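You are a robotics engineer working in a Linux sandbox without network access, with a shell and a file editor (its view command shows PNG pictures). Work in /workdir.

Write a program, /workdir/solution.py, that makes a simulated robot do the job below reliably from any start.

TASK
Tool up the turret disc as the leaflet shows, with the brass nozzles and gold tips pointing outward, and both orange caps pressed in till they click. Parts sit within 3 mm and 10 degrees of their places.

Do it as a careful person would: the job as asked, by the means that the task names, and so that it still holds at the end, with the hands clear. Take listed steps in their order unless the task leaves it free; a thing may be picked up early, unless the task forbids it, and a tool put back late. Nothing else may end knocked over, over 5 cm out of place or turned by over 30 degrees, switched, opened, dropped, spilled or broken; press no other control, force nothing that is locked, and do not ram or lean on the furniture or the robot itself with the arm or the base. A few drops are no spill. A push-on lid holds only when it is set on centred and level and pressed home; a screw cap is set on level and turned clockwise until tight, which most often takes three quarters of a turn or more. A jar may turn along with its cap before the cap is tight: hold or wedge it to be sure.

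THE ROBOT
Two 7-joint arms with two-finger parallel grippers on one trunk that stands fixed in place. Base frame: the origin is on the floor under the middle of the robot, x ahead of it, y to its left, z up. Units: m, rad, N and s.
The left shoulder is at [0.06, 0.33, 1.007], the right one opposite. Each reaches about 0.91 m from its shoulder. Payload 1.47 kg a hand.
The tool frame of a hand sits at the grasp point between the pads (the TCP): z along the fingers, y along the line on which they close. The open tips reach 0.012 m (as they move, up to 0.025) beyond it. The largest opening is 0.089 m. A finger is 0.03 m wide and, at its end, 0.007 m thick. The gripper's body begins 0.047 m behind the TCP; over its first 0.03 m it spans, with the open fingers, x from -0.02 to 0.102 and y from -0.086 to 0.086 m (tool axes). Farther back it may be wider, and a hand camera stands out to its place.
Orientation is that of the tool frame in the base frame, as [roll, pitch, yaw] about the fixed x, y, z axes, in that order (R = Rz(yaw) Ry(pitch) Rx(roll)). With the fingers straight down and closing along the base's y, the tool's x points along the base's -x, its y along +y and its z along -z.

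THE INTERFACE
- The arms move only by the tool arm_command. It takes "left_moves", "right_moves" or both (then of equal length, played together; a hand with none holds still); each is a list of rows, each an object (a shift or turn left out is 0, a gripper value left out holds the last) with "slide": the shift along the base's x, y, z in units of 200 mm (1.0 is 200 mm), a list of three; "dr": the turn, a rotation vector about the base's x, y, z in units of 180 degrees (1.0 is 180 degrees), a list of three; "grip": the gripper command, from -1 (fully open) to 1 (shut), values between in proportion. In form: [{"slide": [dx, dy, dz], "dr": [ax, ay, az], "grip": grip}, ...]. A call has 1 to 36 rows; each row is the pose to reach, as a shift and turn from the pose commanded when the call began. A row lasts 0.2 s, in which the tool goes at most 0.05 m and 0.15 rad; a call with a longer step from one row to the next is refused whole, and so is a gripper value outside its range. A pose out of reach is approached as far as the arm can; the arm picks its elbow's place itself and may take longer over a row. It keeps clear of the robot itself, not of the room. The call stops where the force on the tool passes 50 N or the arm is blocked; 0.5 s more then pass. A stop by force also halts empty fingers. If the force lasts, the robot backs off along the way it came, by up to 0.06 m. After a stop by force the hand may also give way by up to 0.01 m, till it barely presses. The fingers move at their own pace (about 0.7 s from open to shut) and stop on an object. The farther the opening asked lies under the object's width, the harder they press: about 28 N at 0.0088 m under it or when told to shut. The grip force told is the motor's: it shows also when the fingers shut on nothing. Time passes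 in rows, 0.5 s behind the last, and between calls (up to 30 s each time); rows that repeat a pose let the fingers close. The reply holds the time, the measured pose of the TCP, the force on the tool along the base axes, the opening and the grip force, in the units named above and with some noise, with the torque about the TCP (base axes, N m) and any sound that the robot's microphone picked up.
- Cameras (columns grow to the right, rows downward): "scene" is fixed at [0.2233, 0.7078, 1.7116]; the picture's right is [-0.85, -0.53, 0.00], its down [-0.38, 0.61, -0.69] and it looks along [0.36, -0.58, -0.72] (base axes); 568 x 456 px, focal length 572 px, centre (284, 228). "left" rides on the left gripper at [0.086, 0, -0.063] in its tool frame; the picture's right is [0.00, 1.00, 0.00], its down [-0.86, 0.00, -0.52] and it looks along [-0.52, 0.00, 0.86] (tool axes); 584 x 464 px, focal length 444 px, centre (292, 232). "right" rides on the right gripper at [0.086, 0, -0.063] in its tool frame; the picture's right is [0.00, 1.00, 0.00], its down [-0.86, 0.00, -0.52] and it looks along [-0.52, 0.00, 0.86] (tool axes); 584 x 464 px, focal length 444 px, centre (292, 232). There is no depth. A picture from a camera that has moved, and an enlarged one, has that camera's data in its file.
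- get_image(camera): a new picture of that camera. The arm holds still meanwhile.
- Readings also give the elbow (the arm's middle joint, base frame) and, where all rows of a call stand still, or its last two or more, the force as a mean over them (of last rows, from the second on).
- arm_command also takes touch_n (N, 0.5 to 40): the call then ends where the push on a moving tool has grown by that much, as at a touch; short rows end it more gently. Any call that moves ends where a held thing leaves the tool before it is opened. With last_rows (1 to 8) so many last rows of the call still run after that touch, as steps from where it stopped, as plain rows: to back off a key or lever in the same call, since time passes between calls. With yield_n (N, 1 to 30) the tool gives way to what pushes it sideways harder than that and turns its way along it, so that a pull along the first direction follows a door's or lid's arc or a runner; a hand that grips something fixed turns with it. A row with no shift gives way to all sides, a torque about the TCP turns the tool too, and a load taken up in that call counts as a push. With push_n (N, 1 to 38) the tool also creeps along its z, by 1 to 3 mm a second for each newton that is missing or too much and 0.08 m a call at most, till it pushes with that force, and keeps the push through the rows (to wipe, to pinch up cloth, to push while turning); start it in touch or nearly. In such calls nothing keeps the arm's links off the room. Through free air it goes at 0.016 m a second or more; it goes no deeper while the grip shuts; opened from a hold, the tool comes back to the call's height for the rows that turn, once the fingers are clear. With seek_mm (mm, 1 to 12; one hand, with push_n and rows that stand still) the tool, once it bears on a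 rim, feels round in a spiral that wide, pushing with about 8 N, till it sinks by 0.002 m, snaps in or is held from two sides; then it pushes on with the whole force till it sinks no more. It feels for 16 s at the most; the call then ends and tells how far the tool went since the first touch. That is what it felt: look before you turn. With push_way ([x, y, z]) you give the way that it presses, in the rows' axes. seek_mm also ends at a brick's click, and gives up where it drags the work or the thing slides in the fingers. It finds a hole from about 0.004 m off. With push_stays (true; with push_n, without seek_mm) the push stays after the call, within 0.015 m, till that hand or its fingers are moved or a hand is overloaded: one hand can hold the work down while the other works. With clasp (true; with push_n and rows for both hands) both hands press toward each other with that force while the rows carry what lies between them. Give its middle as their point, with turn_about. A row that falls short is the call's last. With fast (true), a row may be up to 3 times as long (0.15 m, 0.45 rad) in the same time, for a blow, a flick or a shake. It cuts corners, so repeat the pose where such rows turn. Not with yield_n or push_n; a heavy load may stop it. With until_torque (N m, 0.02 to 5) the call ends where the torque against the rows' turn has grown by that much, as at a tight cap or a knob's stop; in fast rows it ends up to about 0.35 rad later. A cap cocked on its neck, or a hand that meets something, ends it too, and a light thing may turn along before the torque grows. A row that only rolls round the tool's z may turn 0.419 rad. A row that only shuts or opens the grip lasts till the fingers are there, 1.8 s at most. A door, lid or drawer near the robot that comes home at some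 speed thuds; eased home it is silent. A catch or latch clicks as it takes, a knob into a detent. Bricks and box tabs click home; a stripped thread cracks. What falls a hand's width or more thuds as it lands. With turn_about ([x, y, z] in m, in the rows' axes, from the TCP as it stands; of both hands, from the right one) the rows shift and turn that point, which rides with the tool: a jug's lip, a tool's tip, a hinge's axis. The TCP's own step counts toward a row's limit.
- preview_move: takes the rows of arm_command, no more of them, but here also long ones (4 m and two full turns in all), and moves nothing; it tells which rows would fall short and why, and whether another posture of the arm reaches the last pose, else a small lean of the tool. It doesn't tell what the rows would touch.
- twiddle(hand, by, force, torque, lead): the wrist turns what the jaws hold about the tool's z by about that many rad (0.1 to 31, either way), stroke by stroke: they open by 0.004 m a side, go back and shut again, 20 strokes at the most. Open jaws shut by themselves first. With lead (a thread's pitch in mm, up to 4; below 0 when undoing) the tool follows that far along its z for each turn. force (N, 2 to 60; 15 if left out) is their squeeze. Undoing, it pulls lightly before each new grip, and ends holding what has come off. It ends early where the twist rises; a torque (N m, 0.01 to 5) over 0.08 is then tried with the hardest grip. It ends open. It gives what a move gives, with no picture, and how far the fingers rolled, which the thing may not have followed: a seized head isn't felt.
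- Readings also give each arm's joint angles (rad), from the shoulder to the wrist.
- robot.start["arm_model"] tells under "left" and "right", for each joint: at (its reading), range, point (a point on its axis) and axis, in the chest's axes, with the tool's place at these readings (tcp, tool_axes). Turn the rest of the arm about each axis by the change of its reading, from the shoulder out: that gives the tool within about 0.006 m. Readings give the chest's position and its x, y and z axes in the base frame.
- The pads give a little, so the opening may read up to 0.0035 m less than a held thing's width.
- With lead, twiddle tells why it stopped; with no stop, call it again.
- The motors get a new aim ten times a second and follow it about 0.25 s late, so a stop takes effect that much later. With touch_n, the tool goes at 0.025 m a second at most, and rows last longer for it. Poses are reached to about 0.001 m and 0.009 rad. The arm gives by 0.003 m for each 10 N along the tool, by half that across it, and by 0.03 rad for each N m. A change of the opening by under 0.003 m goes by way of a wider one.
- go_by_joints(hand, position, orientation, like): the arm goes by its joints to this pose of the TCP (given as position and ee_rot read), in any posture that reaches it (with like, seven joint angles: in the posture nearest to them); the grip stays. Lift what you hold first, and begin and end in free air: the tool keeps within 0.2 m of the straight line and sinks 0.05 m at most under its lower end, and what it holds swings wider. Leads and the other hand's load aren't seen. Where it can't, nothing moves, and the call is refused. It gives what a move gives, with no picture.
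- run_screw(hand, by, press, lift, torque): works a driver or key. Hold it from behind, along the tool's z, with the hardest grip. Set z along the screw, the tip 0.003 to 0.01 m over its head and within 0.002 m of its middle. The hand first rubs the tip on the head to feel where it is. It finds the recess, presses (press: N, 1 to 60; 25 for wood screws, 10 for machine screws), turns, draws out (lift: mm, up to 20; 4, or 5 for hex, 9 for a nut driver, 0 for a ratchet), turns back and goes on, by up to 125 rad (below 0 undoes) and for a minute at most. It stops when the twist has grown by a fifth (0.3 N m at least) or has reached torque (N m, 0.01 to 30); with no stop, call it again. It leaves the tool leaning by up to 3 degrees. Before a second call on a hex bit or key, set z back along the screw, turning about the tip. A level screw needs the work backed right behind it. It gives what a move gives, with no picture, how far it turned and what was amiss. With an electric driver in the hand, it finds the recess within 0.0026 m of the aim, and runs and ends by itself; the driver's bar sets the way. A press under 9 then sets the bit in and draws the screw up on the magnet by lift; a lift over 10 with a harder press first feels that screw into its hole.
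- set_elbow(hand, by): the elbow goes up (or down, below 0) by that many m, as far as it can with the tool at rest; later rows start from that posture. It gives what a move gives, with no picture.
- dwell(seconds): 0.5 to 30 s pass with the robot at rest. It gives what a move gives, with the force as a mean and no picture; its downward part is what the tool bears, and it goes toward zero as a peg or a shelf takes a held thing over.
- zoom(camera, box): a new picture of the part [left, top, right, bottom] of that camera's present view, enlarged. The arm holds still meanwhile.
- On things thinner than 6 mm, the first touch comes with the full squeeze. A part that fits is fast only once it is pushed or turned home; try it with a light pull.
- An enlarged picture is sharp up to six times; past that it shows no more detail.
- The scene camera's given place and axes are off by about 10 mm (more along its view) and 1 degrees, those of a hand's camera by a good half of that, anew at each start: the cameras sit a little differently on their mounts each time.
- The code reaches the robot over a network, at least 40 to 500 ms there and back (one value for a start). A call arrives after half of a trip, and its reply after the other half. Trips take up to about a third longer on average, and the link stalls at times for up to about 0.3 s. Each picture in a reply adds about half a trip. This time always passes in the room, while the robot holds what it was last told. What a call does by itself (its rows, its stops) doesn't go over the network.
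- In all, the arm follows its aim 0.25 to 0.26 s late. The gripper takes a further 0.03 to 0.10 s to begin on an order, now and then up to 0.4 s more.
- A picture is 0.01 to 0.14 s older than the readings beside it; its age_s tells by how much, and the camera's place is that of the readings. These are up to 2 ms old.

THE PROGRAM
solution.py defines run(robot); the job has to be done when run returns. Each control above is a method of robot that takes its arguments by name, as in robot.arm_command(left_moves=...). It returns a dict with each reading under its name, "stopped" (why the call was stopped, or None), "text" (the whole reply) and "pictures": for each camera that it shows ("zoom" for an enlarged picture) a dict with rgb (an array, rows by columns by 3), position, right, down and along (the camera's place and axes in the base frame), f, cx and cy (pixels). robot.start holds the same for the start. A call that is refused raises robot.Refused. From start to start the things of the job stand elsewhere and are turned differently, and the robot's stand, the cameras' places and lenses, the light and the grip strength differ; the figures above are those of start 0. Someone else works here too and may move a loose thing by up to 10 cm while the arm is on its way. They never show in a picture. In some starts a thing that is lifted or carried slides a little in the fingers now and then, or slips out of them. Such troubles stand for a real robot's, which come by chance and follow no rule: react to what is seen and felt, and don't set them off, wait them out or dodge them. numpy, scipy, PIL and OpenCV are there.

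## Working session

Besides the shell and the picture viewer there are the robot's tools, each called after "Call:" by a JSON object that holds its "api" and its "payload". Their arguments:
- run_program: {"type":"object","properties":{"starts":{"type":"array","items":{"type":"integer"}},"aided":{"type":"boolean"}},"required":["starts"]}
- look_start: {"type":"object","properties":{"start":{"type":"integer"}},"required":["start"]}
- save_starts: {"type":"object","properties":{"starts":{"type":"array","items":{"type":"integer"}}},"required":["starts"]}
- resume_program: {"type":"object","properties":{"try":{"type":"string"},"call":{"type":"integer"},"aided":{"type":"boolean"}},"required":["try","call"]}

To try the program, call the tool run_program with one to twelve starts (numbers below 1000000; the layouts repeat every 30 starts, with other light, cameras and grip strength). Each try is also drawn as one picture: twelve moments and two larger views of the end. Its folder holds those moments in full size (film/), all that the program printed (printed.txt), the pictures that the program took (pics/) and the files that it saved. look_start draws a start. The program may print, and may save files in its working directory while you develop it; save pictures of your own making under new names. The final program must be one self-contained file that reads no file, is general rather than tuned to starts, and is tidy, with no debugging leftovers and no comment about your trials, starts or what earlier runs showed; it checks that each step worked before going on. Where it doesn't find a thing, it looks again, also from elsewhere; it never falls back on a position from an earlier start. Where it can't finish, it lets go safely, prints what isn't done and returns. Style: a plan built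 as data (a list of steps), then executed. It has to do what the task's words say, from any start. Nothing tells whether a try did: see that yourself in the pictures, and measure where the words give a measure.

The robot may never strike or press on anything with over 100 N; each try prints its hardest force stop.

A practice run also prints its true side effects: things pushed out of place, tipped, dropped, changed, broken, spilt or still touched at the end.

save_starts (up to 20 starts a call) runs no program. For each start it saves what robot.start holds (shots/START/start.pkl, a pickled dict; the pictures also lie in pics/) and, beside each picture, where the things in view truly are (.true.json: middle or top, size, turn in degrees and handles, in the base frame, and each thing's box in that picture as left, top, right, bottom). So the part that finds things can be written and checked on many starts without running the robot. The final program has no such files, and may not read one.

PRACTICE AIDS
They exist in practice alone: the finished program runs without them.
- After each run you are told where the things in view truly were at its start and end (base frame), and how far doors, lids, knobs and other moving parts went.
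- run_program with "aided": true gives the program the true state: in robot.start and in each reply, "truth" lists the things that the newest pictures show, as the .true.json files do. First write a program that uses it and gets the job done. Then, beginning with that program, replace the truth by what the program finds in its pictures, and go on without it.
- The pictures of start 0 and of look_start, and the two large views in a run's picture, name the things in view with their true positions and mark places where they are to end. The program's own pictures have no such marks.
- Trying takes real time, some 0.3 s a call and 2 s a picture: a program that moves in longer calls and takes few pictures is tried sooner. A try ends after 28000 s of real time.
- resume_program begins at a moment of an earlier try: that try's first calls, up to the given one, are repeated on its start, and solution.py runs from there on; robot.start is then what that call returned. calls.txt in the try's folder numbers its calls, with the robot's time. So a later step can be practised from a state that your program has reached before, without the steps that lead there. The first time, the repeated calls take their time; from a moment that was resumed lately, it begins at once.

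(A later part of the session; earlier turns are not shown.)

```bash
cd /workdir/runs; ls 020_start1; grep -v '^  #' 020_start1/log.txt | cut -c1-220 | head -230
```

```text
calls.txt
cams.pkl
film
film.png
log.txt
pics
pics.pkl
printed.txt
solution.py
states.pkl
slab base plate p [ 0.6619 -0.0022  0.7402] yaw 0.1 tilt 0.0 s 0.47 
slab tool block p [ 0.6692 -0.3205  0.7402] yaw 0.1 tilt 0.0 s 0.71 
slab holder tray p [0.6394 0.3193 0.7402] yaw 0.0 tilt 0.0 s 0.87 
slab cap tray p [0.7999 0.3196 0.7402] yaw -0.0 tilt 0.0 s 0.90 
disc disc p [ 0.6593 -0.0002  0.7962] yaw -179.9 tilt 0.0 s 0.84 
missing []
STEP round holder at station 1 0
errand ===== round holder at station 1 left [0.5969 0.3992 0.7482] tilt 0 head -0 lean 15 glean 15 spare 22 gcost 0.0 w 43.6
hover d [ 0.4  0.3 -0.1] rot [0. 0. 0.] s 0.76 TRUE [ 0.8  0.4 -0.1] 180.0 0 (180 0)
FORCED round holder at station 1
EXC Retry the left arm did not get there (stopped: the held thing left the tool (forced))
stray [619.3 328.8 780.2] round holder p [0.5987 0.3687 0.8435] yaw 56.8 tilt 91.4 s 0.22 TRUE [ 84.7 -15.7 -61.7] 0.0 0 (57 91)
slab holder tray p [0.6401 0.3193 0.7402] yaw 0.1 tilt 0.0 s 0.89 
slab cap tray p [0.8003 0.3198 0.7402] yaw 0.1 tilt 0.0 s 0.93 
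stray [619.3 399.8 780.2] round holder p [0.6734 0.3084 0.8786] yaw -6.7 tilt 166.5 s 0.16 TRUE [  4.7   5.6 -65.6] 0.0 0 (-7 166)
stray [619.3 199.8 780.2] round holder p [0.6614 0.0185 0.8671] yaw -123.7 tilt 172.4 s 0.17 TRUE [-59.4 223.4 -53.4] 90.0 0 (-124 172)
stray [809.3 399.8 780.2] round holder p [0.59   0.503  0.8077] yaw 54.5 tilt 175.7 s 0.55 TRUE [ 0.6  1.3 -1.8] 166.0 180 (55 176)
stray close round holder p [0.5911 0.5011 0.8063] yaw 35.0 tilt 173.5 s 0.52 TRUE [ 0.2  0.6 -0.6] 166.0 180 (35 173)
errand ===== round holder at station 1 left [0.5911 0.5011 0.8063] tilt 173 head 16 lean 12 glean 165 spare 22 gcost 0.0 w 19.0
hover d [ 0.4 -0.2 -0.3] rot [0. 0. 0.] s 0.40 TRUE [-0.2  0.8 -0.2] 166.0 180 (35 173)
held d [1.5 1.  0.8] rot [-28.5  98.6  79.1] s 0.65 TRUE [-0.1  0.1 -0.6] 167.0 129 (167 129)
errand ===== round holder at station 1 right [ 0.616  -0.0016  1.0598] tilt 95 head -44 lean 84 glean 15 spare 22 gcost 0.0 w 43.6
hover d [ 0.9  0.4 -0.1] rot [0. 0. 0.] s 0.72 TRUE [ 0.  -0.5  0.1] -173.0 95 (-173 95)
held d [ 1.7 -1.   0.8] rot [ 0.1 -0.9 -0.3] s 0.56 TRUE [-0.3  0.4 -0.8] -104.0 52 (-104 51)
down [ 0.3 -0.7  0.7]
seated d [0.  0.  1.7] rot [ 0.   0.  -0.4] s 0.73 TRUE [ 0.7  0.3 -2. ] 180.0 0 (180 0)
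STEP square holder at station 2 801
errand ===== square holder at station 2 left [0.6824 0.3997 0.7482] tilt 0 head 0 lean 15 glean 15 spare 22 gcost 0.0 w 40.0
hover d [ 0.3 -0.4 -0.1] rot [0. 0. 0.] s 0.68 TRUE [ 0.3  0.8 -0.1] 180.0 0 (-180 0)
FORCED square holder at station 2
EXC Retry the left arm did not get there (stopped: the held thing left the tool (forced))
stray [619.3  65.8 780.2] square holder p [0.596  0.0631 0.7649] yaw 136.4 tilt 0.4 s 0.76 TRUE [ 0.2  0.6 -0.9] 136.0 0 (136 0)
stray close square holder p [0.5954 0.0621 0.765 ] yaw 136.5 tilt 1.4 s 0.78 TRUE [ 0.5  0.9 -1. ] 136.0 0 (136 1)
STEP round holder at station 4 1029
errand ===== round holder at station 4 left [0.6826 0.3194 0.7482] tilt 0 head -49 lean 15 glean 15 spare 22 gcost 0.0 w 43.6
hover d [-0.2  0.2  0.1] rot [0. 0. 0.] s 0.78 TRUE [ 0.7  0.4 -0.3] 0.0 0 (1 0)
FORCED round holder at station 4
EXC Retry the left arm did not get there (stopped: the held thing left the tool (forced))
stray [690.3 265.7 780.2] round holder p [0.6825 0.3196 0.7486] yaw -1.8 tilt 0.4 s 0.72 TRUE [-0.3  0.6 -0.6] -3.0 0 (-2 0)
stray close round holder p [0.6829 0.3201 0.7497] yaw -2.9 tilt 0.6 s 0.75 TRUE [-0.6  0.2 -1.7] -3.0 0 (-3 1)
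errand ===== round holder at station 4 left [0.6829 0.3201 0.7497] tilt 1 head -53 lean 15 glean 15 spare 22 gcost 0.0 w 43.6
hover d [-0.2  0.4  0.1] rot [0. 0. 0.] s 0.75 TRUE [-0.4 -0.2 -1.8] -3.0 0 (-3 1)
held d [-1.1 -0.9 -0.8] rot [-0.7 -2.5 -1.2] s 0.59 TRUE [ 0.3 -0.5 -0.6] 30.0 52 (27 51)
down [-0.4 -0.2  0.1]
seated d [ 0.   0.  -2.6] rot [0. 0. 1.] s 0.70 TRUE [ 1.1 -0.5  2.4] 48.0 0 (46 0)
STEP square holder at station 5 1438
errand ===== square holder at station 5 left [0.5975 0.3181 0.7482] tilt 0 head -90 lean 20 glean 20 spare 22 gcost 0.2 w 40.0
hover d [ 0.2 -0.  -0. ] rot [0. 0. 0.] s 0.73 TRUE [ 0.3  1.  -0.2] -90.0 0 (-90 0)
FORCED square holder at station 5
EXC Retry the left arm did not get there (stopped: the held thing left the tool (forced))
stray [704.4  88.8 780.2] square holder p [0.6835 0.1621 0.7664] yaw -91.3 tilt 86.8 s 0.63 TRUE [ 0.8  0.  -0.3] -90.0 86 (-91 87)
stray close square holder p [0.6839 0.162  0.7671] yaw -91.3 tilt 86.4 s 0.59 TRUE [ 0.4  0.3 -1.2] -90.0 86 (-91 86)
errand ===== square holder at station 5 left [0.6839 0.162  0.7671] tilt 86 head -16 lean 5 glean 90 spare 12 gcost 0.0 w 19.0
hover d [ 0.1  0.4 -0. ] rot [0. 0. 0.] s 0.65 TRUE [ 0.3 -0.1 -1.2] -90.0 86 (-91 86)
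held d [-0.  -0.2 -1.6] rot [-0.3  0.1 -0.1] s 0.72 TRUE [-0.3 -0.4  0.8] -103.0 40 (-103 40)
errand ===== square holder at station 5 right [ 0.6208 -0.0043  1.0359] tilt 55 head -101 lean 35 glean 20 spare 22 gcost 0.2 w 40.0
hover d [-0.4 -0.1 -0.3] rot [0. 0. 0.] s 0.77 TRUE [ 0.1 -0.6  1. ] -108.0 55 (-107 55)
held d [ 1.1 -1.5  1.2] rot [-0.1  0.2 -0.1] s 0.65 TRUE [ 0.1 -0.  -1.4] 15.0 52 (15 53)
down [ 0.8 -0.6  1.3]
seated d [ 0.   0.  -0.5] rot [ 0.   0.  -0.1] s 0.88 TRUE [0.7 0.1 0.2] 0.0 0 (-0 0)
STEP round holder at station 6 1931
errand ===== round holder at station 6 left [0.5973 0.2392 0.7482] tilt 0 head 69 lean 20 glean 20 spare 22 gcost 0.2 w 43.6
hover d [ 0.5 -1.   0.1] rot [0. 0. 0.] s 0.79 TRUE [ 0.2  1.7 -0.4] 90.0 0 (89 0)
down [0.4 0.6 0.1]
seated d [ 0.   0.  -0.5] rot [0.  0.  2.5] s 0.78 TRUE [ 0.9 -0.3  0.3] -43.0 0 (-42 0)
STEP square holder at station 8 1999
errand ===== square holder at station 8 left [0.6826 0.239  0.7482] tilt 0 head -90 lean 15 glean 15 spare 22 gcost 0.0 w 44.0
hover d [0.  1.2 0.4] rot [0. 0. 0.] s 0.85 TRUE [ 0.4 -0.2 -0.6] 180.0 0 (-180 0)
down [ 1.  -0.5  0.1]
seated d [0.  0.  0.3] rot [0.  0.  0.1] s 0.84 TRUE [ 0.6  0.3 -0.5] -135.0 0 (-135 0)
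STEP cap at station 3 2062
errand ===== cap at station 3 left [0.7997 0.2843 0.7482] tilt 0 head 0 lean 20 glean 20 spare 22 gcost 0.2 w 21.5
hover d [ 0.3 -0.  -0.1] rot [0. 0. 0.] s 0.89 TRUE [ 0.  70.8 -0.2] 180.0 0 (0 0)
FORCED cap at station 3
EXC Retry the left arm did not get there (stopped: the held thing left the tool (forced))
stray [657.8  91.5 780.2] cap p [0.6592 0.0901 0.785 ] yaw 130.9 tilt 2.0 s 0.90 TRUE [140.4 265.2 -37. ] 180.0 0 (131 2)
stray close cap p [0.6599 0.09   0.786 ] yaw 7.6 tilt 0.8 s 0.87 TRUE [139.9 265.1 -38. ] 180.0 0 (8 1)
errand ===== cap at station 3 left [0.6599 0.09   0.786 ] tilt 1 head -2 lean 14 glean 15 spare 22 gcost 0.0 w 21.6
hover d [-0.3 -0.1  0.1] rot [0. 0. 0.] s 0.92 TRUE [140.3 265.2 -38.1] 180.0 0 (8 1)
held d [-1.2 -0.4 -0.3] rot [22.3 65.8 56.1] s 0.66 TRUE [ 188.3  378.1 -278.8] 180.0 0 (103 51)
down [-0.3 -0.   1. ]
seated d [ 0.   0.  -0.1] rot [0. 0. 0.] s 0.84 TRUE [140.8 265.2 -36.2] 180.0 0 (90 0)
STEP cap at station 7 2336
errand ===== cap at station 7 left [0.7997 0.3542 0.7482] tilt 0 head 10 lean 20 glean 20 spare 22 gcost 0.2 w 21.6
hover d [ 0.3 -0.  -0.1] rot [0. 0. 0.] s 0.89 TRUE [ 0.1  0.8 -0.2] 180.0 0 (0 0)
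down [0.2 0.1 0.9]
seated d [0.  0.  0.4] rot [0. 0. 0.] s 0.88 TRUE [ 0.5  0.2 -0.6] 151.0 0 (-90 0)
STEP red sleeve at station 1 2387
errand ===== red sleeve at station 1 right [ 0.5838 -0.3204  0.7502] tilt 0 head -0 lean 15 glean 15 spare 22 gcost 0.0 w 27.9
hover d [ 0.2  0.6 -0.1] rot [0. 0. 0.] s 0.92 TRUE [ 1.  -0.2 -0.2] -90.0 0 (0 0)
FORCED red sleeve at station 1
EXC Retry the right arm did not get there (stopped: the held thing left the tool (forced))
stray [619.3  -1.4 780.2] None
stray [619.3  -0.2 780.2] None
stray [809.3  -0.2 780.2] None
stray [ 619.3 -200.2  780.2] red sleeve p [ 0.6683 -0.2615  0.9239] yaw 95.2 tilt 96.2 s 0.00 TRUE [-1841.4  1058.9  -904. ] 160.0 180 (95 96)
stray [619.3 199.8 780.2] None
stray [ 809.3 -200.2  780.2] red sleeve p [ 0.5796 -0.3253  0.7527] yaw -43.5 tilt 30.2 s 0.06 TRUE [-1776.7  1114.7  -750.3] 160.0 180 (-44 30)
stray [809.3 199.8 780.2] None
stray [ 619.3 -400.2  780.2] None
stray [619.3 399.8 780.2] None
stray [ 809.3 -400.2  780.2] red sleeve p [ 0.5789 -0.3166  0.7528] yaw -95.1 tilt 29.0 s 0.04 TRUE [-1776.7  1118.1  -750.5] 160.0 180 (-95 29)
stray [809.3 399.8 780.2] red sleeve p [0.8776 0.398  0.8096] yaw -104.8 tilt 174.2 s 0.00 TRUE [-2068.9   399.8  -773.7] 160.0 180 (-105 174)
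stray [ 619.3 -600.2  780.2] None
stray [619.3 599.8 780.2] None
stray [ 809.3 -600.2  780.2] None
stray [809.3 599.8 780.2] None
EXC GiveUp the red sleeve was not found
STEP yellow sleeve at station 4 3059
errand ===== yellow sleeve at station 4 right [ 0.5839 -0.3955  0.7502] tilt 0 head -10 lean 20 glean 20 spare 22 gcost 0.2 w 28.0
hover d [-0.   0.7  0. ] rot [0. 0. 0.] s 0.96 TRUE [ 1.1 -0.3 -0.3] -90.0 0 (0 0)
down [ 0.4 -0.1 19.2]
seek [ 0.5 -1.6 -1.3]
EXC Retry the right arm did not get there (out of reach)
stray [722.9  63.5 780.2] yellow sleeve p [0.7237 0.063  0.8091] yaw -145.5 tilt 0.5 s 0.89 TRUE [ 0.2  0.2 -1.1] -32.0 0 (-146 0)
stray close yellow sleeve p [0.7235 0.0623 0.8102] yaw 67.1 tilt 1.0 s 0.88 TRUE [ 0.3  0.5 -2.2] -32.0 0 (67 1)
STEP green sleeve at station 6 3247
errand ===== green sleeve at station 6 right [ 0.5837 -0.2451  0.7502] tilt 0 head 10 lean 20 glean 20 spare 22 gcost 0.2 w 28.0
hover d [ 0.5  0.2 -0.1] rot [0. 0. 0.] s 0.95 TRUE [ 0.8 -0.1 -0.1] -90.0 0 (0 0)
FORCED green sleeve at station 6
EXC Retry the right arm did not get there (stopped: the held thing left the tool (forced))
stray [720.7 -63.5 780.2] green sleeve p [ 0.6931 -0.086   0.8064] yaw 41.9 tilt 81.6 s 0.74 TRUE [ 1.   0.  -0.1] 141.0 81 (42 82)
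stray close green sleeve p [ 0.6932 -0.0856  0.8062] yaw 43.0 tilt 80.8 s 0.75 TRUE [ 1.  -0.2 -0.1] 141.0 81 (43 81)
errand ===== green sleeve at station 6 left [ 0.6932 -0.0856  0.8062] tilt 81 head -50 lean 21 glean -60 spare 22 gcost 2.8 w 28.0
hover d [ 0.6  0.  -0.1] rot [0. 0. 0.] s 0.88 TRUE [ 0.4 -0.2 -0. ] 141.0 81 (43 81)
held d [-0.   0.1  0.2] rot [  0.1 -31.5 166.4] s 0.71 TRUE [-0.8  0.2 -0.9] -92.0 11 (9 12)
errand ===== green sleeve at station 6 right [ 0.6586 -0.0274  1.0325] tilt 69 head -29 lean 50 glean -90 spare 22 gcost 0.1 w 21.6
hover d [ 1.2  0.4 -0.6] rot [0. 0. 0.] s 0.75 TRUE [ 0.9 -0.6  0.6] -126.0 67 (-73 69)
held d [ 0.  -1.9 -0.4] rot [-0.9 43.8 51.4] s 0.74 TRUE [-0.5 -0.1 -1.1] -173.0 39 (-2 41)
errand ===== green sleeve at station 6 left [0.6186 0.0089 1.0442] tilt 51 head 17 lean 43 glean 20 spare 22 gcost 0.2 w 28.0
hover d [-0.2 -0.3  0.6] rot [0. 0. 0.] s 0.85 TRUE [ 0.7  0.7 -1. ] 172.0 50 (-16 51)
held d [-0.6 -0.2 -0.2] rot [ 0.  -0.7  0.9] s 0.57 TRUE [-0.2  0.8 -0.6] 159.0 51 (-27 53)
down [-0.   0.2 -0.6]
seated d [ 0.   0.  -2.5] rot [0. 0. 0.] s 0.90 TRUE [ 0.9 -0.3  2.2] 136.0 0 (-45 0)
STEP twist drill at station 4 3758
errand ===== twist drill at station 4 right [ 0.7542 -0.32    0.7482] tilt 0 head -0 lean 20 glean 20 spare 22 gcost 0.2 w 13.6
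hover d [-0.  -0.2  0. ] rot [0. 0. 0.] s 0.68 TRUE [ 0.8  0.2 -0.7] -90.0 0 (0 0)
FORCED twist drill at station 4
EXC Retry the right arm did not get there (stopped: the held thing left the tool (forced))
stray [731.6 -87.4 780.2] twist drill p [ 0.7964 -0.2059  0.7456] yaw 161.3 tilt 89.0 s 0.65 TRUE [0.6 0.3 0.5] 161.0 90 (161 89)
stray close twist drill p [ 0.7957 -0.2052  0.745 ] yaw -31.5 tilt 87.6 s 0.65 TRUE [ 0.9 -0.2 -0.2] 161.0 90 (-31 88)
errand ===== twist drill at station 4 right [ 0.7957 -0.2052  0.745 ] tilt 88 head 70 lean 32 glean 120 spare 22 gcost 1.3 w 14.0
hover d [-0.1 -0.2 -0. ] rot [0. 0. 0.] s 0.73 TRUE [ 1.  -0.  -0.1] 161.0 90 (-31 88)
held d [ 0.  -1.1  2.5] rot [-2.  0.  0.] s 0.65 TRUE [ 0.6  0.3 -1.1] -174.0 73 (-60 72)
errand ===== twist drill at station 4 left [ 0.6078 -0.0094  1.0305] tilt 67 head 21 lean 58 glean 20 spare 22 gcost 0.2 w 13.6
hover d [0. 0. 0.] rot [0. 0. 0.] s 0.00 TRUE [-0.6  0.  -1.9] 177.0 68 (-54 67)
EXC Retry it is no longer where it was seen
held d [ 0.  -0.   0.5] rot [ -0.5 -10.   -3.1] s 0.66 TRUE [ 0.6  0.2 -1.1] -175.0 74 (-91 73)
errand ===== twist drill at station 4 left [ 0.6098 -0.0112  1.0308] tilt 69 head 38 lean 56 glean 20 spare 22 gcost 0.2 w 13.6
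hover d [0. 0. 0.] rot [0. 0. 0.] s 0.00 TRUE [-0.9  0.2 -1.5] 177.0 70 (-68 69)
EXC Retry it is no longer where it was seen
held d [ 0.  -0.2  0.4] rot [-1.2  1.3  0.4] s 0.66 TRUE [ 0.6  0.3 -0.6] -175.0 74 (-87 74)
errand ===== twist drill at station 4 left [ 0.6069 -0.0066  1.0308] tilt 64 head -5 lean 64 glean 20 spare 22 gcost 0.2 w 13.6
hover d [0. 0. 0.] rot [0. 0. 0.] s 0.00 TRUE [ 0.2 -0.  -0.9] 179.0 65 (-65 64)
EXC Retry it is no longer where it was seen
held d [-0.  -0.1  0.4] rot [-0.4  0.  -0. ] s 0.67 TRUE [ 0.8  0.2 -0.8] -176.0 75 (-87 74)
errand ===== twist drill at station 4 left [ 0.6129 -0.013   1.0312] tilt 71 head 57 lean 54 glean 20 spare 22 gcost 0.2 w 13.6
hover d [0. 0. 0.] rot [0. 0. 0.] s 0.00 TRUE [-0.7  0.3 -1.1] 178.0 72 (-68 71)
EXC Retry it is no longer where it was seen
held d [0.  0.  0.1] rot [  -0.9 -116.3  -32.7] s 0.68 TRUE [ 1.2 -0.1 -0.3] -176.0 75 (171 74)
errand ===== twist drill at station 4 left [ 0.6096 -0.0046  1.0298] tilt 58 head -37 lean 69 glean 20 spare 22 gcost 0.2 w 13.6
hover d [0. 0. 0.] rot [0. 0. 0.] s 0.00 TRUE [ 0.1  0.4 -2.5] -177.0 59 (157 58)
EXC Retry it is no longer where it was seen
held d [-0.  -0.  -0.1] rot [ -0.5 -44.3 -12.1] s 0.68 TRUE [ 0.4  0.7 -1. ] -176.0 75 (134 75)
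errand ===== twist drill at station 4 left [ 0.6128 -0.0038  1.0287] tilt 55 head -57 lean 71 glean 20 spare 22 gcost 0.2 w 13.6
hover d [0. 0. 0.] rot [0. 0. 0.] s 0.00 TRUE [-0.7 -0.  -0.8] -174.0 56 (121 55)
EXC Retry it is no longer where it was seen
held d [0.  0.  0.2] rot [  -0.4 -159.   -42.8] s 0.66 TRUE [ 1.3  0.1 -0.6] -176.0 76 (-24 75)
errand ===== twist drill at station 4 left [ 0.617  -0.0035  1.0282] tilt 53 head -76 lean 72 glean 20 spare 22 gcost 0.2 w 13.6
hover d [0. 0. 0.] rot [0. 0. 0.] s 0.00 TRUE [-0.2 -0.3 -1.8] -172.0 54 (-45 53)
EXC Retry it is no longer where it was seen
held d [ 0.   0.  -0.1] rot [ 0.2 91.  24. ] s 0.67 TRUE [ 1.   0.5 -0.2] -176.0 76 (9 75)
errand ===== twist drill at station 4 left [ 0.6169 -0.0139  1.0311] tilt 72 head 76 lean 53 glean 20 spare 22 gcost 0.2 w 13.6
hover d [0. 0. 0.] rot [0. 0. 0.] s 0.00 TRUE [-0.2 -0.  -0.9] -178.0 73 (9 72)
EXC Retry it is no longer where it was seen
held d [ 0.  -0.   0.3] rot [ -0.1 -85.  -22.2] s 0.67 TRUE [ 1.  -0.2 -0.3] -176.0 76 (-19 75)
errand ===== twist drill at station 4 left [ 0.6215 -0.0034  1.0283] tilt 53 head -96 lean 73 glean 20 spare 22 gcost 0.2 w 13.6
hover d [ 1.8  2.5 -2. ] rot [0. 0. 0.] s 0.00 TRUE [-1.4 -1.8  1. ] -170.0 54 (-41 53)
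EXC Retry it is no longer where it was seen
held d [0. 0. 0.] rot [ 0.1 85.8 21.8] s 0.68 TRUE [ 0.5  0.4 -0.5] -176.0 77 (9 76)
errand ===== twist drill at station 4 left [ 0.621  -0.0141  1.0313] tilt 73 head 94 lean 53 glean 20 spare 22 gcost 0.2 w 13.6
hover d [0. 0. 0.] rot [0. 0. 0.] s 0.00 TRUE [-0.8 -0.1 -0.8] -175.0 74 (12 73)
EXC Retry it is no longer where it was seen
held d [ 0.  -0.1  0.2] rot [-0.3  0.   0. ] s 0.67 TRUE [ 0.7  0.4 -0.9] -176.0 77 (9 76)
errand ===== twist drill at station 4 left [ 0.6248 -0.0135  1.0316] tilt 73 head 111 lean 54 glean 20 spare 22 gcost 0.2 w 13.6
hover d [0. 0. 0.] rot [0. 0. 0.] s 0.00 TRUE [ 0.5  0.8 -1.2] -171.0 74 (16 73)
EXC Retry it is no longer where it was seen
held d [-0.  0. -0.] rot [-0.2 -0.  -0. ] s 0.66 TRUE [ 1.3  0.5 -0.9] -176.0 77 (9 76)
errand ===== twist drill at station 4 left [ 0.6251 -0.0035  1.0288] tilt 54 head -112 lean 73 glean 20 spare 22 gcost 0.2 w 13.6
hover d [0. 0. 0.] rot [0. 0. 0.] s 0.00 TRUE [-0.3  1.4 -1.5] -169.0 56 (23 54)
EXC Retry it is no longer where it was seen
held d [-0.   0.   0.2] rot [-0.1 -0.  -0. ] s 0.64 TRUE [ 1.   0.2 -1. ] -176.0 78 (9 77)
errand ===== twist drill at station 4 left [ 0.6281 -0.0122  1.0319] tilt 72 head 127 lean 56 glean 20 spare 22 gcost 0.2 w 13.6
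hover d [ 0.2  0.1 -0.1] rot [0. 0. 0.] s 0.21 TRUE [-0.5  0.3 -2. ] -167.0 73 (19 72)
held d [-0.7 -0.8 -0.7] rot [ -8.2 -16.7 -14.6] s 0.71 TRUE [ 0.3  0.6 -0.3] 43.0 53 (-143 53)
down [ 0.5  0.2 -0.9]
seated d [ 0.   0.  16.5] rot [0. 0. 0.] s 0.71 TRUE [  1.1  -0.5 -17.2] 39.0 0 (45 0)
seated d [ 1.5 -0.5  0.7] rot [0. 0. 0.] s 0.81 TRUE [-0.4 -0.  -1.4] 39.0 0 (45 0)
STEP reamer at station 6 4849
errand ===== reamer at station 6 right [ 0.7544 -0.3954  0.7482] tilt 0 head -10 lean 20 glean 20 spare 22 gcost 0.2 w 16.0
hover d [ 1.5  0.4 -0.3] rot [0. 0. 0.] s 0.74 TRUE [-0.9 -0.   0. ] -90.0 0 (0 0)
down [-0.   0.6 -0.2]
seated d [  0.    0.  -16.1] rot [0. 0. 0.] s 0.00 TRUE [-0.1  0.7 15.9] -65.0 0 (-45 0)
seated d [-0.3  0.9 -1.6] rot [0. 0. 0.] s 0.73 TRUE [ 0.2 -0.2  1.3] -65.0 0 (-45 0)
STEP roughing tool at station 2 4892
errand ===== roughing tool at station 2 right [ 0.6691 -0.3954  0.7482] tilt 0 head 1 lean 15 glean 15 spare 22 gcost 0.0 w 17.0
hover d [-0.1  0.3  0. ] rot [0. 0. 0.] s 0.79 TRUE [ 0.5  0.1 -0.5] 180.0 0 (-179 0)
FORCED roughing tool at station 2
EXC Retry the right arm did not get there (stopped: the held thing left the tool (forced))
stray [ 628.9 -109.5  780.2] roughing tool p [ 0.6631 -0.1921  0.8051] yaw 165.0 tilt 130.7 s 0.18 TRUE [-430.3 -299.8 -774.3] -170.0 90 (165 131)
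slab tool block p [ 0.7078 -0.2626  0.7402] yaw 90.4 tilt 0.0 s 0.27 
stray [ 619.3 -200.2  780.2] roughing tool p [ 0.5829 -0.1998  0.7632] yaw 74.2 tilt 90.4 s 0.14 TRUE [-428.2 -297.4 -761.4] -170.0 90 (74 90)
stray [619.3  -0.2 780.2] roughing tool p [ 0.5792 -0.208   0.7557] yaw 85.8 tilt 91.9 s 0.00 TRUE [-424.7 -291.5 -751.8] -170.0 90 (86 92)
stray [ 809.3 -200.2  780.2] roughing tool p [ 0.6926 -0.2008  0.7623] yaw -85.6 tilt 90.5 s 0.19 TRUE [-453.5 -295.2 -747.4] -170.0 90 (-86 91)
stray [809.3  -0.2 780.2] roughing tool p [ 0.6371 -0.1039  0.8397] yaw 111.7 tilt 79.4 s 0.08 TRUE [-478.6 -407.2 -843.5] -170.0 90 (112 79)
stray [ 619.3 -400.2  780.2] roughing tool p [ 0.6693 -0.3136  0.7877] yaw 178.2 tilt 11.2 s 0.10 TRUE [-464.6 -175.5 -821. ] -170.0 90 (178 11)
stray [619.3 199.8 780.2] roughing tool p [0.4752 0.0961 0.7454] yaw -179.8 tilt 10.1 s 0.00 TRUE [-271.1 -585.7 -778.9] -170.0 90 (-180 10)
stray [ 809.3 -400.2  780.2] roughing tool p [ 0.6226 -0.2435  0.8585] yaw 177.4 tilt 125.3 s 0.07 TRUE [-456.3 -253.  -820.8] -170.0 90 (177 125)
stray [809.3 199.8 780.2] roughing tool p [0.7342 0.2323 0.7955] yaw -104.1 tilt 110.0 s 0.16 TRUE [-535.4 -766.8 -766.9] -170.0 90 (-104 110)
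stray [ 619.3 -600.2  780.2] roughing tool p [ 0.6744 -0.4313  0.7536] yaw 90.1 tilt 33.8 s 0.02 TRUE [-465.3  -51.1 -783.9] -170.0 90 (90 34)
stray [619.3 399.8 780.2] roughing tool p [0.588  0.4484 0.7741] yaw 91.1 tilt 90.1 s 0.20 TRUE [-433.2 -946.3 -759.6] -170.0 90 (91 90)
stray [ 809.3 -600.2  780.2] roughing tool p [ 0.6739 -0.4256  0.739 ] yaw 124.9 tilt 72.9 s 0.00 TRUE [-434.9  -68.5 -738.1] -170.0 90 (125 73)
stray [809.3 399.8 780.2] roughing tool p [0.629  0.4479 0.7739] yaw -89.1 tilt 90.1 s 0.23 TRUE [-474.3 -944.3 -772.3] -170.0 90 (-89 90)
stray [619.3 599.8 780.2] roughing tool p [0.5562 0.4463 0.7724] yaw -93.1 tilt 90.5 s 0.17 TRUE [-401.4 -942.2 -757.6] -170.0 90 (-93 91)
stray [809.3 599.8 780.2] roughing tool p [0.7423 0.7204 0.7228] yaw -154.5 tilt 54.9 s 0.04 TRUE [ -574.7 -1206.4  -743.8] -170.0 90 (-155 55)
EXC GiveUp the roughing tool was not found
STEP finishing tool at station 5 5639
errand ===== finishing tool at station 5 right [ 0.6696 -0.2455  0.7482] tilt 0 head 180 lean 15 glean 15 spare 22 gcost 0.0 w 17.0
hover d [0.1 0.6 0. ] rot [0. 0. 0.] s 0.84 TRUE [-0.1 -0.  -0.5] 180.0 0 (-180 0)
down [ 1.4 -0.  -0.2]
```

View /workdir/runs/020_start3/film.png

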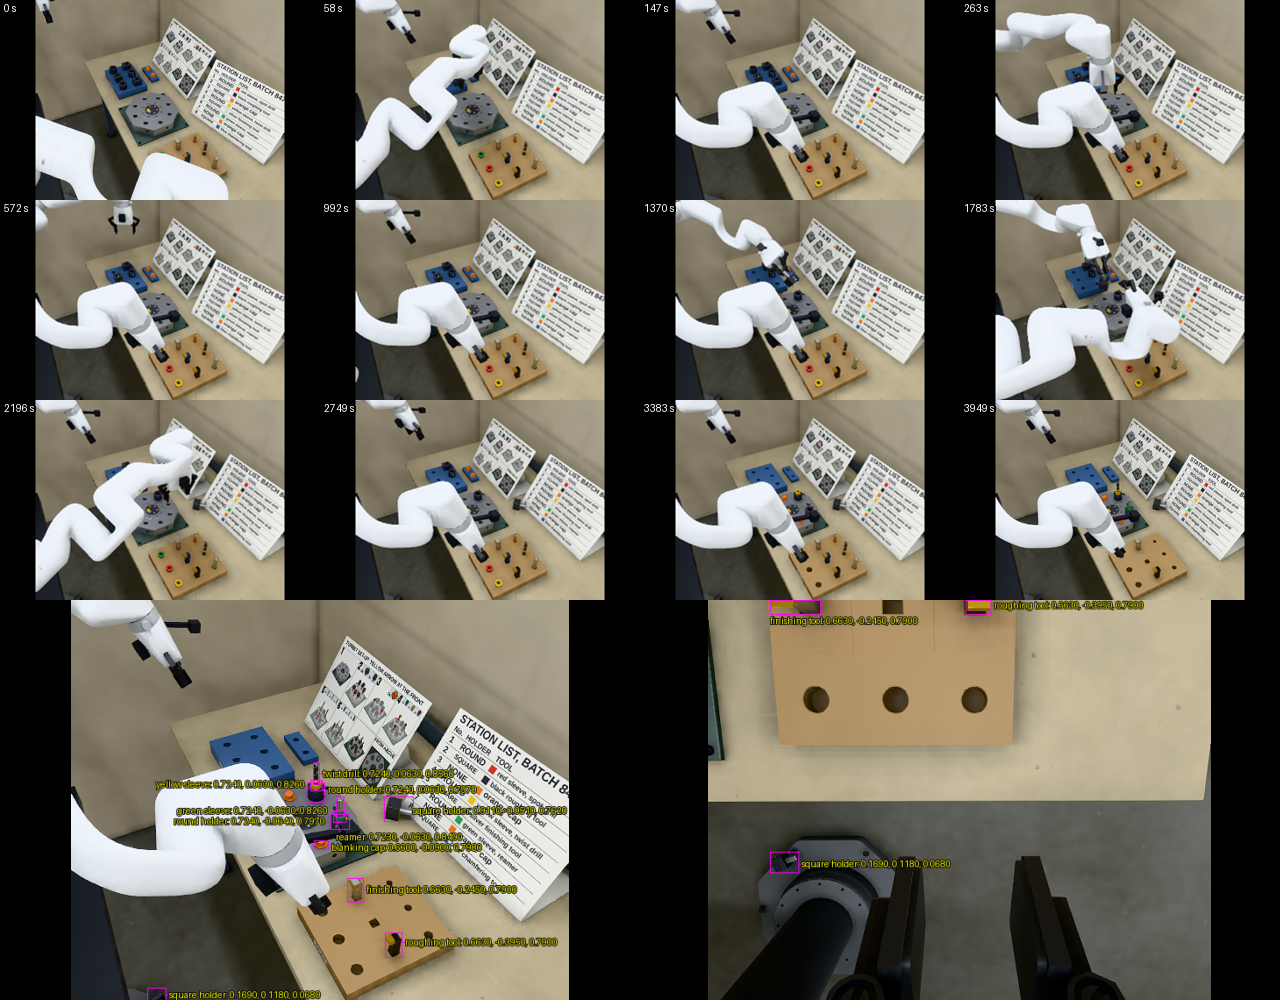

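```bash
cd /workdir/runs; grep -v '^  #' 020_start3/log.txt | cut -c1-170 | grep -v '^slab' | awk '/STEP/{s=$0; p=0; next} /FORCED|EXC/{if(!p){print s}; p=1} p' | head -150
```

```text
STEP square holder at station 2 65
FORCED square holder at station 2
EXC Retry the left arm did not get there (stopped: the held thing left the tool (forced))
stray [620.3  66.3 779.5] square holder p [ 0.6633 -0.1029  0.7634] yaw 176.1 tilt 63.7 s 0.20 TRUE [-63.1 450.4   2.8] -90.0 0 (176 64)
stray [620.3   0.3 779.5] square holder p [ 0.7029 -0.2411  0.8072] yaw 147.6 tilt 112.9 s 0.14 TRUE [-113.9  529.7  -14.3] -90.0 0 (148 113)
stray [620.3 200.3 779.5] square holder p [0.6057 0.3044 0.885 ] yaw -90.4 tilt 165.5 s 0.17 TRUE [ -4.4   8.  -71.6] -90.0 0 (-90 166)
stray [810.3   0.3 779.5] square holder p [0.9334 0.1407 0.7241] yaw 98.9 tilt 52.3 s 0.07 TRUE [-236.3  278.5   35.4] 180.0 0 (99 52)
stray [810.3 200.3 779.5] square holder p [0.8556 0.2942 0.7529] yaw -151.0 tilt 66.0 s 0.16 TRUE [-203.3  112.3   13. ] 180.0 0 (-151 66)
stray [ 620.3 -199.7  779.5] square holder p [ 0.6593 -0.266   0.8366] yaw 153.5 tilt 96.9 s 0.17 TRUE [-61.2 551.  -53.6] -90.0 0 (154 97)
stray [ 810.3 -199.7  779.5] square holder p [ 0.6703 -0.2001  0.8433] yaw 68.4 tilt 80.4 s 0.11 TRUE [-72.9 550.3 -69.7] -90.0 0 (68 80)
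stray [620.3 400.3 779.5] square holder p [0.6727 0.3915 0.8848] yaw 177.5 tilt 169.8 s 0.17 TRUE [  5.5   5.  -71. ] 180.0 0 (178 170)
stray [810.3 400.3 779.5] square holder p [0.7363 0.3933 0.8287] yaw 121.0 tilt 80.0 s 0.16 TRUE [-22.5   5.3 -51.6] 180.0 0 (121 80)
stray [ 620.3 -399.7  779.5] square holder p [ 0.7213 -0.2619  0.8506] yaw 75.9 tilt 91.1 s 0.09 TRUE [-91.  573.1 -67. ] -90.0 0 (76 91)
stray [ 810.3 -399.7  779.5] square holder p [ 0.8216 -0.357   0.851 ] yaw -94.4 tilt 96.0 s 0.12 TRUE [-190.6  676.4  -67.6] -90.0 0 (-94 96)
stray [620.3 600.3 779.5] square holder p [0.5791 0.505  0.7555] yaw 179.2 tilt 86.1 s 0.16 TRUE [104.4 -72.1  23.2] 180.0 0 (179 86)
stray [810.3 600.3 779.5] square holder p [0.8773 0.4329 0.8144] yaw -89.5 tilt 168.6 s 0.36 TRUE [-202.8  -30.5   -1. ] 180.0 0 (-90 169)
stray close square holder p [0.8773 0.4323 0.815 ] yaw -90.6 tilt 168.0 s 0.07 TRUE [-203.1  -29.9   -1.7] 180.0 0 (-91 168)
stray [ 620.3 -599.7  779.5] square holder p [ 0.6698 -0.3769  0.8115] yaw 69.3 tilt 111.0 s 0.12 TRUE [-71.7 725.  -16.8] -90.0 0 (69 111)
stray [ 810.3 -599.7  779.5] square holder p [ 0.666  -0.4529  0.8187] yaw -0.3 tilt 63.1 s 0.18 TRUE [-76.1 742.1 -51.9] -90.0 0 (-0 63)
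EXC GiveUp the square holder was not found
STEP square holder at station 5 1897
FORCED square holder at station 5
EXC Retry the left arm did not get there (stopped: the held thing left the tool (forced))
stray [733.   30.9 779.5] square holder p [0.689  0.1713 0.8104] yaw -70.6 tilt 169.5 s 0.62 TRUE [-1.3  0.3 -1.3] -71.0 168 (-71 169)
stray close square holder p [0.6873 0.1717 0.8085] yaw -71.1 tilt 168.8 s 0.60 TRUE [-0.4  0.   0.5] -71.0 168 (-71 169)
errand ===== square holder at station 5 left [0.6873 0.1717 0.8085] tilt 169 head -31 lean 11 glean 180 spare 22 gcost 0.1 w 19.0
hover d [ 0.3 -0.1 -0.1] rot [0. 0. 0.] s 0.62 TRUE [-0.7  0.2  0.7] -71.0 168 (-71 169)
held d [1.1 0.3 0.3] rot [-0.   1.  -1.4] s 0.67 TRUE [-0.4  0.3 -0.7] -29.0 130 (-30 130)
errand ===== square holder at station 5 right [ 0.6252 -0.0076  1.0648] tilt 99 head -87 lean 79 glean 20 spare 22 gcost 0.2 w 40.0
hover d [ 0.7  0.4 -1. ] rot [0. 0. 0.] s -0.00 TRUE [-7.6  5.4 -7.6] 79.0 128 (73 99)
EXC Retry it is no longer where it was seen
held d [-9.  -2.6 -2.2] rot [ -0.9 -22.3  31.1] s 0.62 TRUE [-0.3  0.8 -0.4] -4.0 121 (-2 121)
errand ===== square holder at station 5 right [ 0.6263 -0.0059  1.0415] tilt 69 head 145 lean 77 glean 15 spare 22 gcost 0.0 w 40.0
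hover d [-1.7 -0.2 -1.9] rot [0. 0. 0.] s 0.00 TRUE [  9.9   2.3 -20.5] -144.0 139 (155 69)
EXC Retry it is no longer where it was seen
held d [ -0.  -12.4  10.7] rot [78.8 -1.7 -1.5] s 0.64 TRUE [ 0.6 -0.1  0.6] -129.0 171 (-130 172)
errand ===== square holder at station 5 right [ 0.6204 -0.0114  1.0544] tilt 78 head -60 lean 61 glean 20 spare 22 gcost 0.2 w 40.0
hover d [-0.6 -0.2  0.1] rot [0. 0. 0.] s 0.00 TRUE [ -5.3   8.6 -21.4] 58.0 142 (-12 78)
EXC Retry it is no longer where it was seen
held d [ 0.  -4.5  9. ] rot [65.2  1.   0.8] s 0.63 TRUE [-0.6 -1.3  1.5] 48.0 154 (49 153)
errand ===== square holder at station 5 right [ 0.627  -0.009   1.0498] tilt 79 head 165 lean 83 glean 15 spare 22 gcost 0.0 w 40.0
hover d [ 0.3 -0.3 -0.4] rot [0. 0. 0.] s 0.00 TRUE [ 16.8   4.1 -20.8] -147.0 129 (163 79)
EXC Retry it is no longer where it was seen
held d [ 9.6 -2.9 -2.4] rot [  0.6  43.9 -52.5] s 0.70 TRUE [ 0.2  0.7 -1.2] -56.0 117 (-57 117)
errand ===== square holder at station 5 right [ 0.6204 -0.0125  1.0534] tilt 77 head -60 lean 59 glean 20 spare 22 gcost 0.2 w 40.0
hover d [0.  0.1 1. ] rot [0. 0. 0.] s -0.00 TRUE [ -6.   10.3 -25.3] 59.0 146 (-15 77)
EXC Retry it is no longer where it was seen
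held d [ 0.  -5.7  9. ] rot [72.6  0.4 -0.1] s 0.58 TRUE [-0.9 -1.   1.3] 49.0 157 (50 157)
errand ===== square holder at station 5 right [ 0.6263 -0.0108  1.0476] tilt 76 head 157 lean 81 glean 15 spare 22 gcost 0.0 w 40.0
hover d [-0.9 -0.3 -2.1] rot [0. 0. 0.] s 0.00 TRUE [ 17.2   6.4 -23.3] -142.0 139 (161 76)
EXC Retry it is no longer where it was seen
held d [ 9.7 -3.  -2.6] rot [ -0.3  49.4 -59. ] s 0.73 TRUE [-0.5  0.8 -1.3] -59.0 115 (-59 114)
errand ===== square holder at station 5 right [ 0.6206 -0.0149  1.0522] tilt 74 head -59 lean 57 glean 20 spare 22 gcost 0.2 w 40.0
hover d [ 0.7  0.2 -0.2] rot [0. 0. 0.] s 0.00 TRUE [ -8.1  14.3 -29.2] 60.0 153 (-18 74)
EXC Retry it is no longer where it was seen
held d [ 0.  -2.9  6.3] rot [80.1  0.4 -0.1] s 0.57 TRUE [-0.7 -2.1  1.3] 51.0 162 (51 160)
errand ===== square holder at station 5 right [ 0.6259 -0.0134  1.0505] tilt 76 head 165 lean 81 glean 20 spare 22 gcost 0.2 w 40.0
hover d [0.1 0.2 0.9] rot [0. 0. 0.] s 0.00 TRUE [ 25.8   8.6 -29.6] -141.0 135 (158 76)
EXC Retry it is no longer where it was seen
held d [-0.  -5.3 -0.9] rot [85.9 -1.8 -2.2] s 0.66 TRUE [ 0.5 -0.4  1.6] -129.0 175 (-130 174)
errand ===== square holder at station 5 right [ 0.6215 -0.0191  1.053 ] tilt 71 head -56 lean 54 glean 20 spare 22 gcost 0.2 w 40.0
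hover d [-0.  -0.2 -0.8] rot [0. 0. 0.] s 0.00 TRUE [ -9.8  17.3 -34.1] 61.0 155 (-19 71)
EXC Retry it is no longer where it was seen
held d [ 0.  -0.5  3.4] rot [66.3 85.6 43.7] s 0.45 TRUE [ 1.9 -1.4  1.4] 50.0 161 (141 160)
errand ===== square holder at station 5 right [ 0.6139 -0.0159  1.0497] tilt 79 head 1 lean 79 glean 20 spare 22 gcost 0.2 w 40.0
hover d [-1.4 -0.6  1.2] rot [0. 0. 0.] s 0.00 TRUE [-26.7   7.2 -28.1] -96.0 131 (20 79)
EXC Retry it is no longer where it was seen
held d [-0.  -2.5 -1. ] rot [ 60.9 -61.6 -71.1] s 0.60 TRUE [ 1.8 -1.   0.5] -129.0 176 (-129 178)
errand ===== square holder at station 5 right [ 0.622  -0.0212  1.0554] tilt 75 head -59 lean 58 glean 20 spare 22 gcost 0.2 w 40.0
hover d [ 0.3  0.  -0.6] rot [0. 0. 0.] s 0.00 TRUE [-10.1  16.8 -32.6] 60.0 154 (-16 75)
EXC Retry it is no longer where it was seen
held d [-0.   3.  -2.2] rot [78.4  0.6 -0. ] s 0.41 TRUE [-1.5 -3.7  4. ] 50.0 164 (50 160)
errand ===== square holder at station 5 right [ 0.6231 -0.0184  1.053 ] tilt 77 head 167 lean 81 glean 20 spare 22 gcost 0.2 w 40.0
EXC Retry the left arm did not get there (stopped in row 24 (left hand): the held thing left the tool; the commanded pose is now the measured one)
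EXC Retry the left arm did not get there (stopped in row 1 (left hand): the held thing left the tool; the commanded pose is now the measured one)
stray [620.3  -0.5 779.5] square holder p [ 0.7439 -0.2531  0.7997] yaw 176.6 tilt 115.0 s 0.28 TRUE [168.9 172.1 -24. ] 131.0 90 (177 115)
stray close square holder p [ 0.669  -0.3443  0.822 ] yaw 7.2 tilt 96.5 s 0.07 TRUE [244.5 260.5 -56.1] 131.0 90 (7 96)
stray [620.3   0.3 779.5] square holder p [0.6107 0.0363 0.86  ] yaw 127.9 tilt 93.0 s 0.18 TRUE [325.  -65.7 -94.5] 131.0 90 (128 93)
stray [810.3   0.3 779.5] square holder p [0.5875 0.0396 0.838 ] yaw 98.3 tilt 108.0 s 0.10 TRUE [301.4 -69.2 -63.9] 131.0 90 (98 108)
stray [ 620.3 -199.7  779.5] square holder p [ 0.4746 -0.3226  0.8083] yaw -90.5 tilt 167.6 s 0.20 TRUE [443.5 273.6 -14.1] 131.0 90 (-91 168)
stray [620.3 200.3 779.5] square holder p [0.7977 0.3207 0.7824] yaw 89.1 tilt 110.2 s 0.17 TRUE [-85.8  76.9  10. ] 180.0 0 (89 110)
stray [ 810.3 -199.7  779.5] square holder p [ 0.9375 -0.0731  0.7598] yaw 18.5 tilt 90.4 s 0.44 TRUE [-3.6 -1.7  4.4] 131.0 90 (18 90)
stray close square holder p [ 0.9364 -0.0734  0.7607] yaw -157.4 tilt 89.4 s 0.32 TRUE [-1.4 -0.2  3. ] 131.0 90 (-157 89)
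stray [810.3 200.3 779.5] square holder p [0.8556 0.2943 0.7533] yaw -151.4 tilt 66.0 s 0.14 TRUE [-203.2  112.3   12.6] 180.0 0 (-151 66)
stray [ 620.3 -399.7  779.5] square holder p [ 0.5857 -0.2358  0.8524] yaw -94.3 tilt 93.5 s 0.13 TRUE [292.5 185.8 -86.8] 131.0 90 (-94 94)
stray [620.3 400.3 779.5] square holder p [0.6866 0.3961 0.8809] yaw 178.6 tilt 175.7 s 0.15 TRUE [ -1.7   2.4 -67.1] 180.0 0 (179 176)
stray [ 810.3 -399.7  779.5] square holder p [ 0.8179 -0.3427  0.8857] yaw -70.6 tilt 96.4 s 0.15 TRUE [ 125.7  292.  -118.1] 131.0 90 (-71 96)
stray [810.3 400.3 779.5] square holder p [0.6    0.4042 0.8536] yaw -163.8 tilt 104.0 s 0.15 TRUE [ 49.5  -3.4 -62.7] 180.0 0 (-164 104)
stray [ 620.3 -599.7  779.5] square holder p [ 0.669  -0.376   0.8093] yaw 132.4 tilt 111.2 s 0.17 TRUE [242.9 355.1 -33.6] 131.0 90 (132 111)
stray [620.3 600.3 779.5] square holder p [0.7424 0.6774 0.7497] yaw -93.3 tilt 58.8 s 0.16 TRUE [ -89.3 -278.3   13.7] 180.0 0 (-93 59)
stray [ 810.3 -599.7  779.5] square holder p [ 0.6726 -0.3908  0.8372] yaw 90.0 tilt 116.3 s 0.18 TRUE [238.7 368.5 -58.8] 131.0 90 (90 116)
stray [810.3 600.3 779.5] square holder p [0.8813 0.4337 0.8161] yaw -179.5 tilt 168.7 s 0.34 TRUE [-204.8  -32.7   -2.4] 180.0 0 (-180 169)
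stray close square holder p [0.8813 0.4338 0.8155] yaw 179.6 tilt 168.0 s 0.06 TRUE [-205.   -32.6   -1.8] 180.0 0 (180 168)
EXC GiveUp the square holder was not found
STEP cap at station 7 4926
FORCED cap at station 7
EXC Retry the left arm did not get there (stopped: the held thing left the tool (forced))
stray [706.8  71.6 779.5] cap p [0.6651 0.1746 0.7607] yaw -92.6 tilt 120.3 s 0.59 TRUE [-0.9 -0.9  1.4] -4.0 114 (-93 120)
stray close cap p [0.6637 0.1738 0.7606] yaw -49.3 tilt 111.5 s 0.59 TRUE [-0.6 -0.3 -0.4] -4.0 114 (-49 112)
errand ===== cap at station 7 left [0.6637 0.1738 0.7606] tilt 112 head 45 lean 12 glean 120 spare 12 gcost 1.5 w 16.0
hover d [-0.6 -0.2  0.2] rot [0. 0. 0.] s 0.64 TRUE [-0.  -0.1 -0.6] -4.0 114 (-49 112)
held d [ 0.  -0.1 -0. ] rot [ 1.3  1.8 -0.6] s 0.80 TRUE [ 1.   0.8 -0.3] 156.0 72 (-177 71)
errand ===== cap at station 7 right [ 0.6231 -0.0239  1.0568] tilt 64 head -11 lean 60 glean 15 spare 22 gcost 0.0 w 21.6
hover d [ 1.4  0.7 -0.5] rot [0. 0. 0.] s 0.84 TRUE [-1.1 -0.8  0.5] 141.0 65 (-167 64)
held d [-0.4 -1.3  1.1] rot [  6.4 -16.5  15.5] s 0.62 TRUE [-0.1  0.4 -1.1] 144.0 54 (-146 52)
down [-0.2 -1.1  1.5]
seated d [ 0.   0.  -1.1] rot [0. 0. 0.] s 0.80 TRUE [ 0.6 -0.3  1.7] 170.0 0 (-91 0)
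STEP yellow sleeve at station 4 5202
FORCED yellow sleeve at station 4
EXC Retry the right arm did not get there (stopped: the held thing left the tool (forced))
stray [681.7 -68.7 779.5] yellow sleeve p [ 0.586  -0.1522  0.7498] yaw -18.4 tilt 80.5 s 0.67 TRUE [ 1.  -0.5  0.2] 176.0 81 (-18 81)
stray close yellow sleeve p [ 0.5875 -0.1525  0.7504] yaw -8.0 tilt 81.9 s 0.70 TRUE [-0.4 -0.2  0. ] 176.0 81 (-8 82)
errand ===== yellow sleeve at station 4 right [ 0.5875 -0.1525  0.7504] tilt 82 head 57 lean 11 glean -75 spare 22 gcost 1.1 w 21.6
hover d [-0.  -0.1  0. ] rot [0. 0. 0.] s 0.70 TRUE [-0.3 -0.1 -0. ] 176.0 81 (-8 82)
held d [ 0.  -1.   0.7] rot [ -0.9  57.1 122.6] s 0.79 TRUE [-1.4  1.2  0.7] 82.0 25 (33 25)
errand ===== yellow sleeve at station 4 left [0.6204 0.0173 1.0458] tilt 29 head -66 lean 47 glean 20 spare 22 gcost 0.2 w 28.0
hover d [-0.5  1.1 -0.2] rot [0. 0. 0.] s 0.91 TRUE [-0.4  1.2  0.7] 79.0 29 (27 29)
held d [-1.3  1.7  1.4] rot [35.5 72.9 60.3] s 0.62 TRUE [-0.1  0.2 -0.7] 144.0 53 (178 53)
down [-0.5  0.6  1.5]
seated d [0.  0.  5.6] rot [0. 0. 0.] s 0.87 TRUE [-0.5  0.6 -5.1] 160.0 0 (44 0)
seated d [-0.5  0.3  1.2] rot [0. 0. 0.] s 0.80 TRUE [-0.   0.3 -0.6] 160.0 0 (44 0)
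STEP spot drill at station 1 5548
FORCED spot drill at station 1
EXC Retry the right arm did not get there (stopped: the held thing left the tool (forced))
stray [620.3  -4.3 779.5] spot drill p [ 0.6753 -0.0678  0.8011] yaw -13.7 tilt 88.4 s 0.52 TRUE [-0.3 -0.6 -0.1] -27.0 90 (-14 88)
stray close spot drill p [ 0.6751 -0.0672  0.8017] yaw -27.4 tilt 89.9 s 0.63 TRUE [-0.5 -1.1  0.2] -27.0 90 (-27 90)
errand ===== spot drill at station 1 right [ 0.6751 -0.0672  0.8017] tilt 90 head 63 lean 15 glean 105 spare 22 gcost 2.9 w 12.0
hover d [-0.4 -0.2  0.1] rot [0. 0. 0.] s 0.67 TRUE [-0.1 -0.9  0.2] -27.0 90 (-27 90)
held d [-0.  -0.8 -1.7] rot [   0.  -103.   -73.3] s 0.82 TRUE [0.4 0.2 0.1] 73.0 54 (-101 54)
errand ===== spot drill at station 1 left [ 0.5447 -0.0026  1.0431] tilt 90 head 11 lean 55 glean 75 spare 22 gcost 0.0 w 12.0
hover d [ 1.  -0.6 -0.1] rot [0. 0. 0.] s 0.73 TRUE [ 0.6  0.5 -0.2] 106.0 89 (-72 90)
held d [ 0.  -0.8  0.7] rot [ 0.2 -2.9  6.2] s 0.73 TRUE [ 0.2  0.6 -0.3] 5.0 25 (-165 25)
errand ===== spot drill at station 1 right [ 0.6174 -0.0048  1.0282] tilt 29 head 68 lean 47 glean 20 spare 22 gcost 0.2 w 12.0
hover d [0.3 0.3 0. ] rot [0. 0. 0.] s 0.79 TRUE [-0.6 -0.9  0. ] 10.0 29 (-160 29)
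held d [-1.  -0.6  0.5] rot [  9.8 -19.4  17.5] s 0.72 TRUE [-0.3 -0.2 -0.6] -42.0 53 (-179 53)
down [-0.2 -0.1  0.6]
seated d [  0.    0.  -19.1] rot [0. 0. 0.] s 0.00 TRUE [-0.2 -1.1 19.2] -27.0 0 (179 0)
seated d [ 0.3 -1.  -0.7] rot [0. 0. 0.] s 0.59 TRUE [-0.5 -0.2  0.8] -27.0 0 (179 0)
STEP reamer at station 6 5930
FORCED reamer at station 6
EXC Retry the right arm did not get there (stopped: the held thing left the tool (forced))
stray [ 741.4 -285.   779.5] reamer p [ 0.7508 -0.37    0.7719] yaw 80.7 tilt 0.2 s 0.78 TRUE [ 0.2 -0.1  0.1] -69.0 0 (81 0)
stray close reamer p [ 0.7516 -0.3699  0.7717] yaw 78.3 tilt 0.0 s 0.75 TRUE [-0.7 -0.1  0.3] -69.0 0 (78 0)
errand ===== reamer at station 6 right [ 0.7516 -0.3699  0.7717] tilt 0 head -2 lean 20 glean 20 spare 22 gcost 0.2 w 16.0
hover d [-0.1  0.4  0. ] rot [0. 0. 0.] s 0.50 TRUE [-0.5 -0.5  0.3] -69.0 0 (78 0)
held d [-0.5 -0.6  0.5] rot [-22.   46.1 -38.5] s 0.68 TRUE [-0.3 -1.  -0.3] -53.0 53 (26 53)
down [0.3 0.8 0.9]
seated d [ 0.   0.  -8.1] rot [0. 0. 0.] s 0.46 TRUE [-0.3  0.9  8.6] -39.0 0 (-46 0)
seated d [ 0.6  1.  -0.9] rot [0. 0. 0.] s 0.74 TRUE [-0.9 -0.1  1.4] -39.0 0 (-46 0)
```

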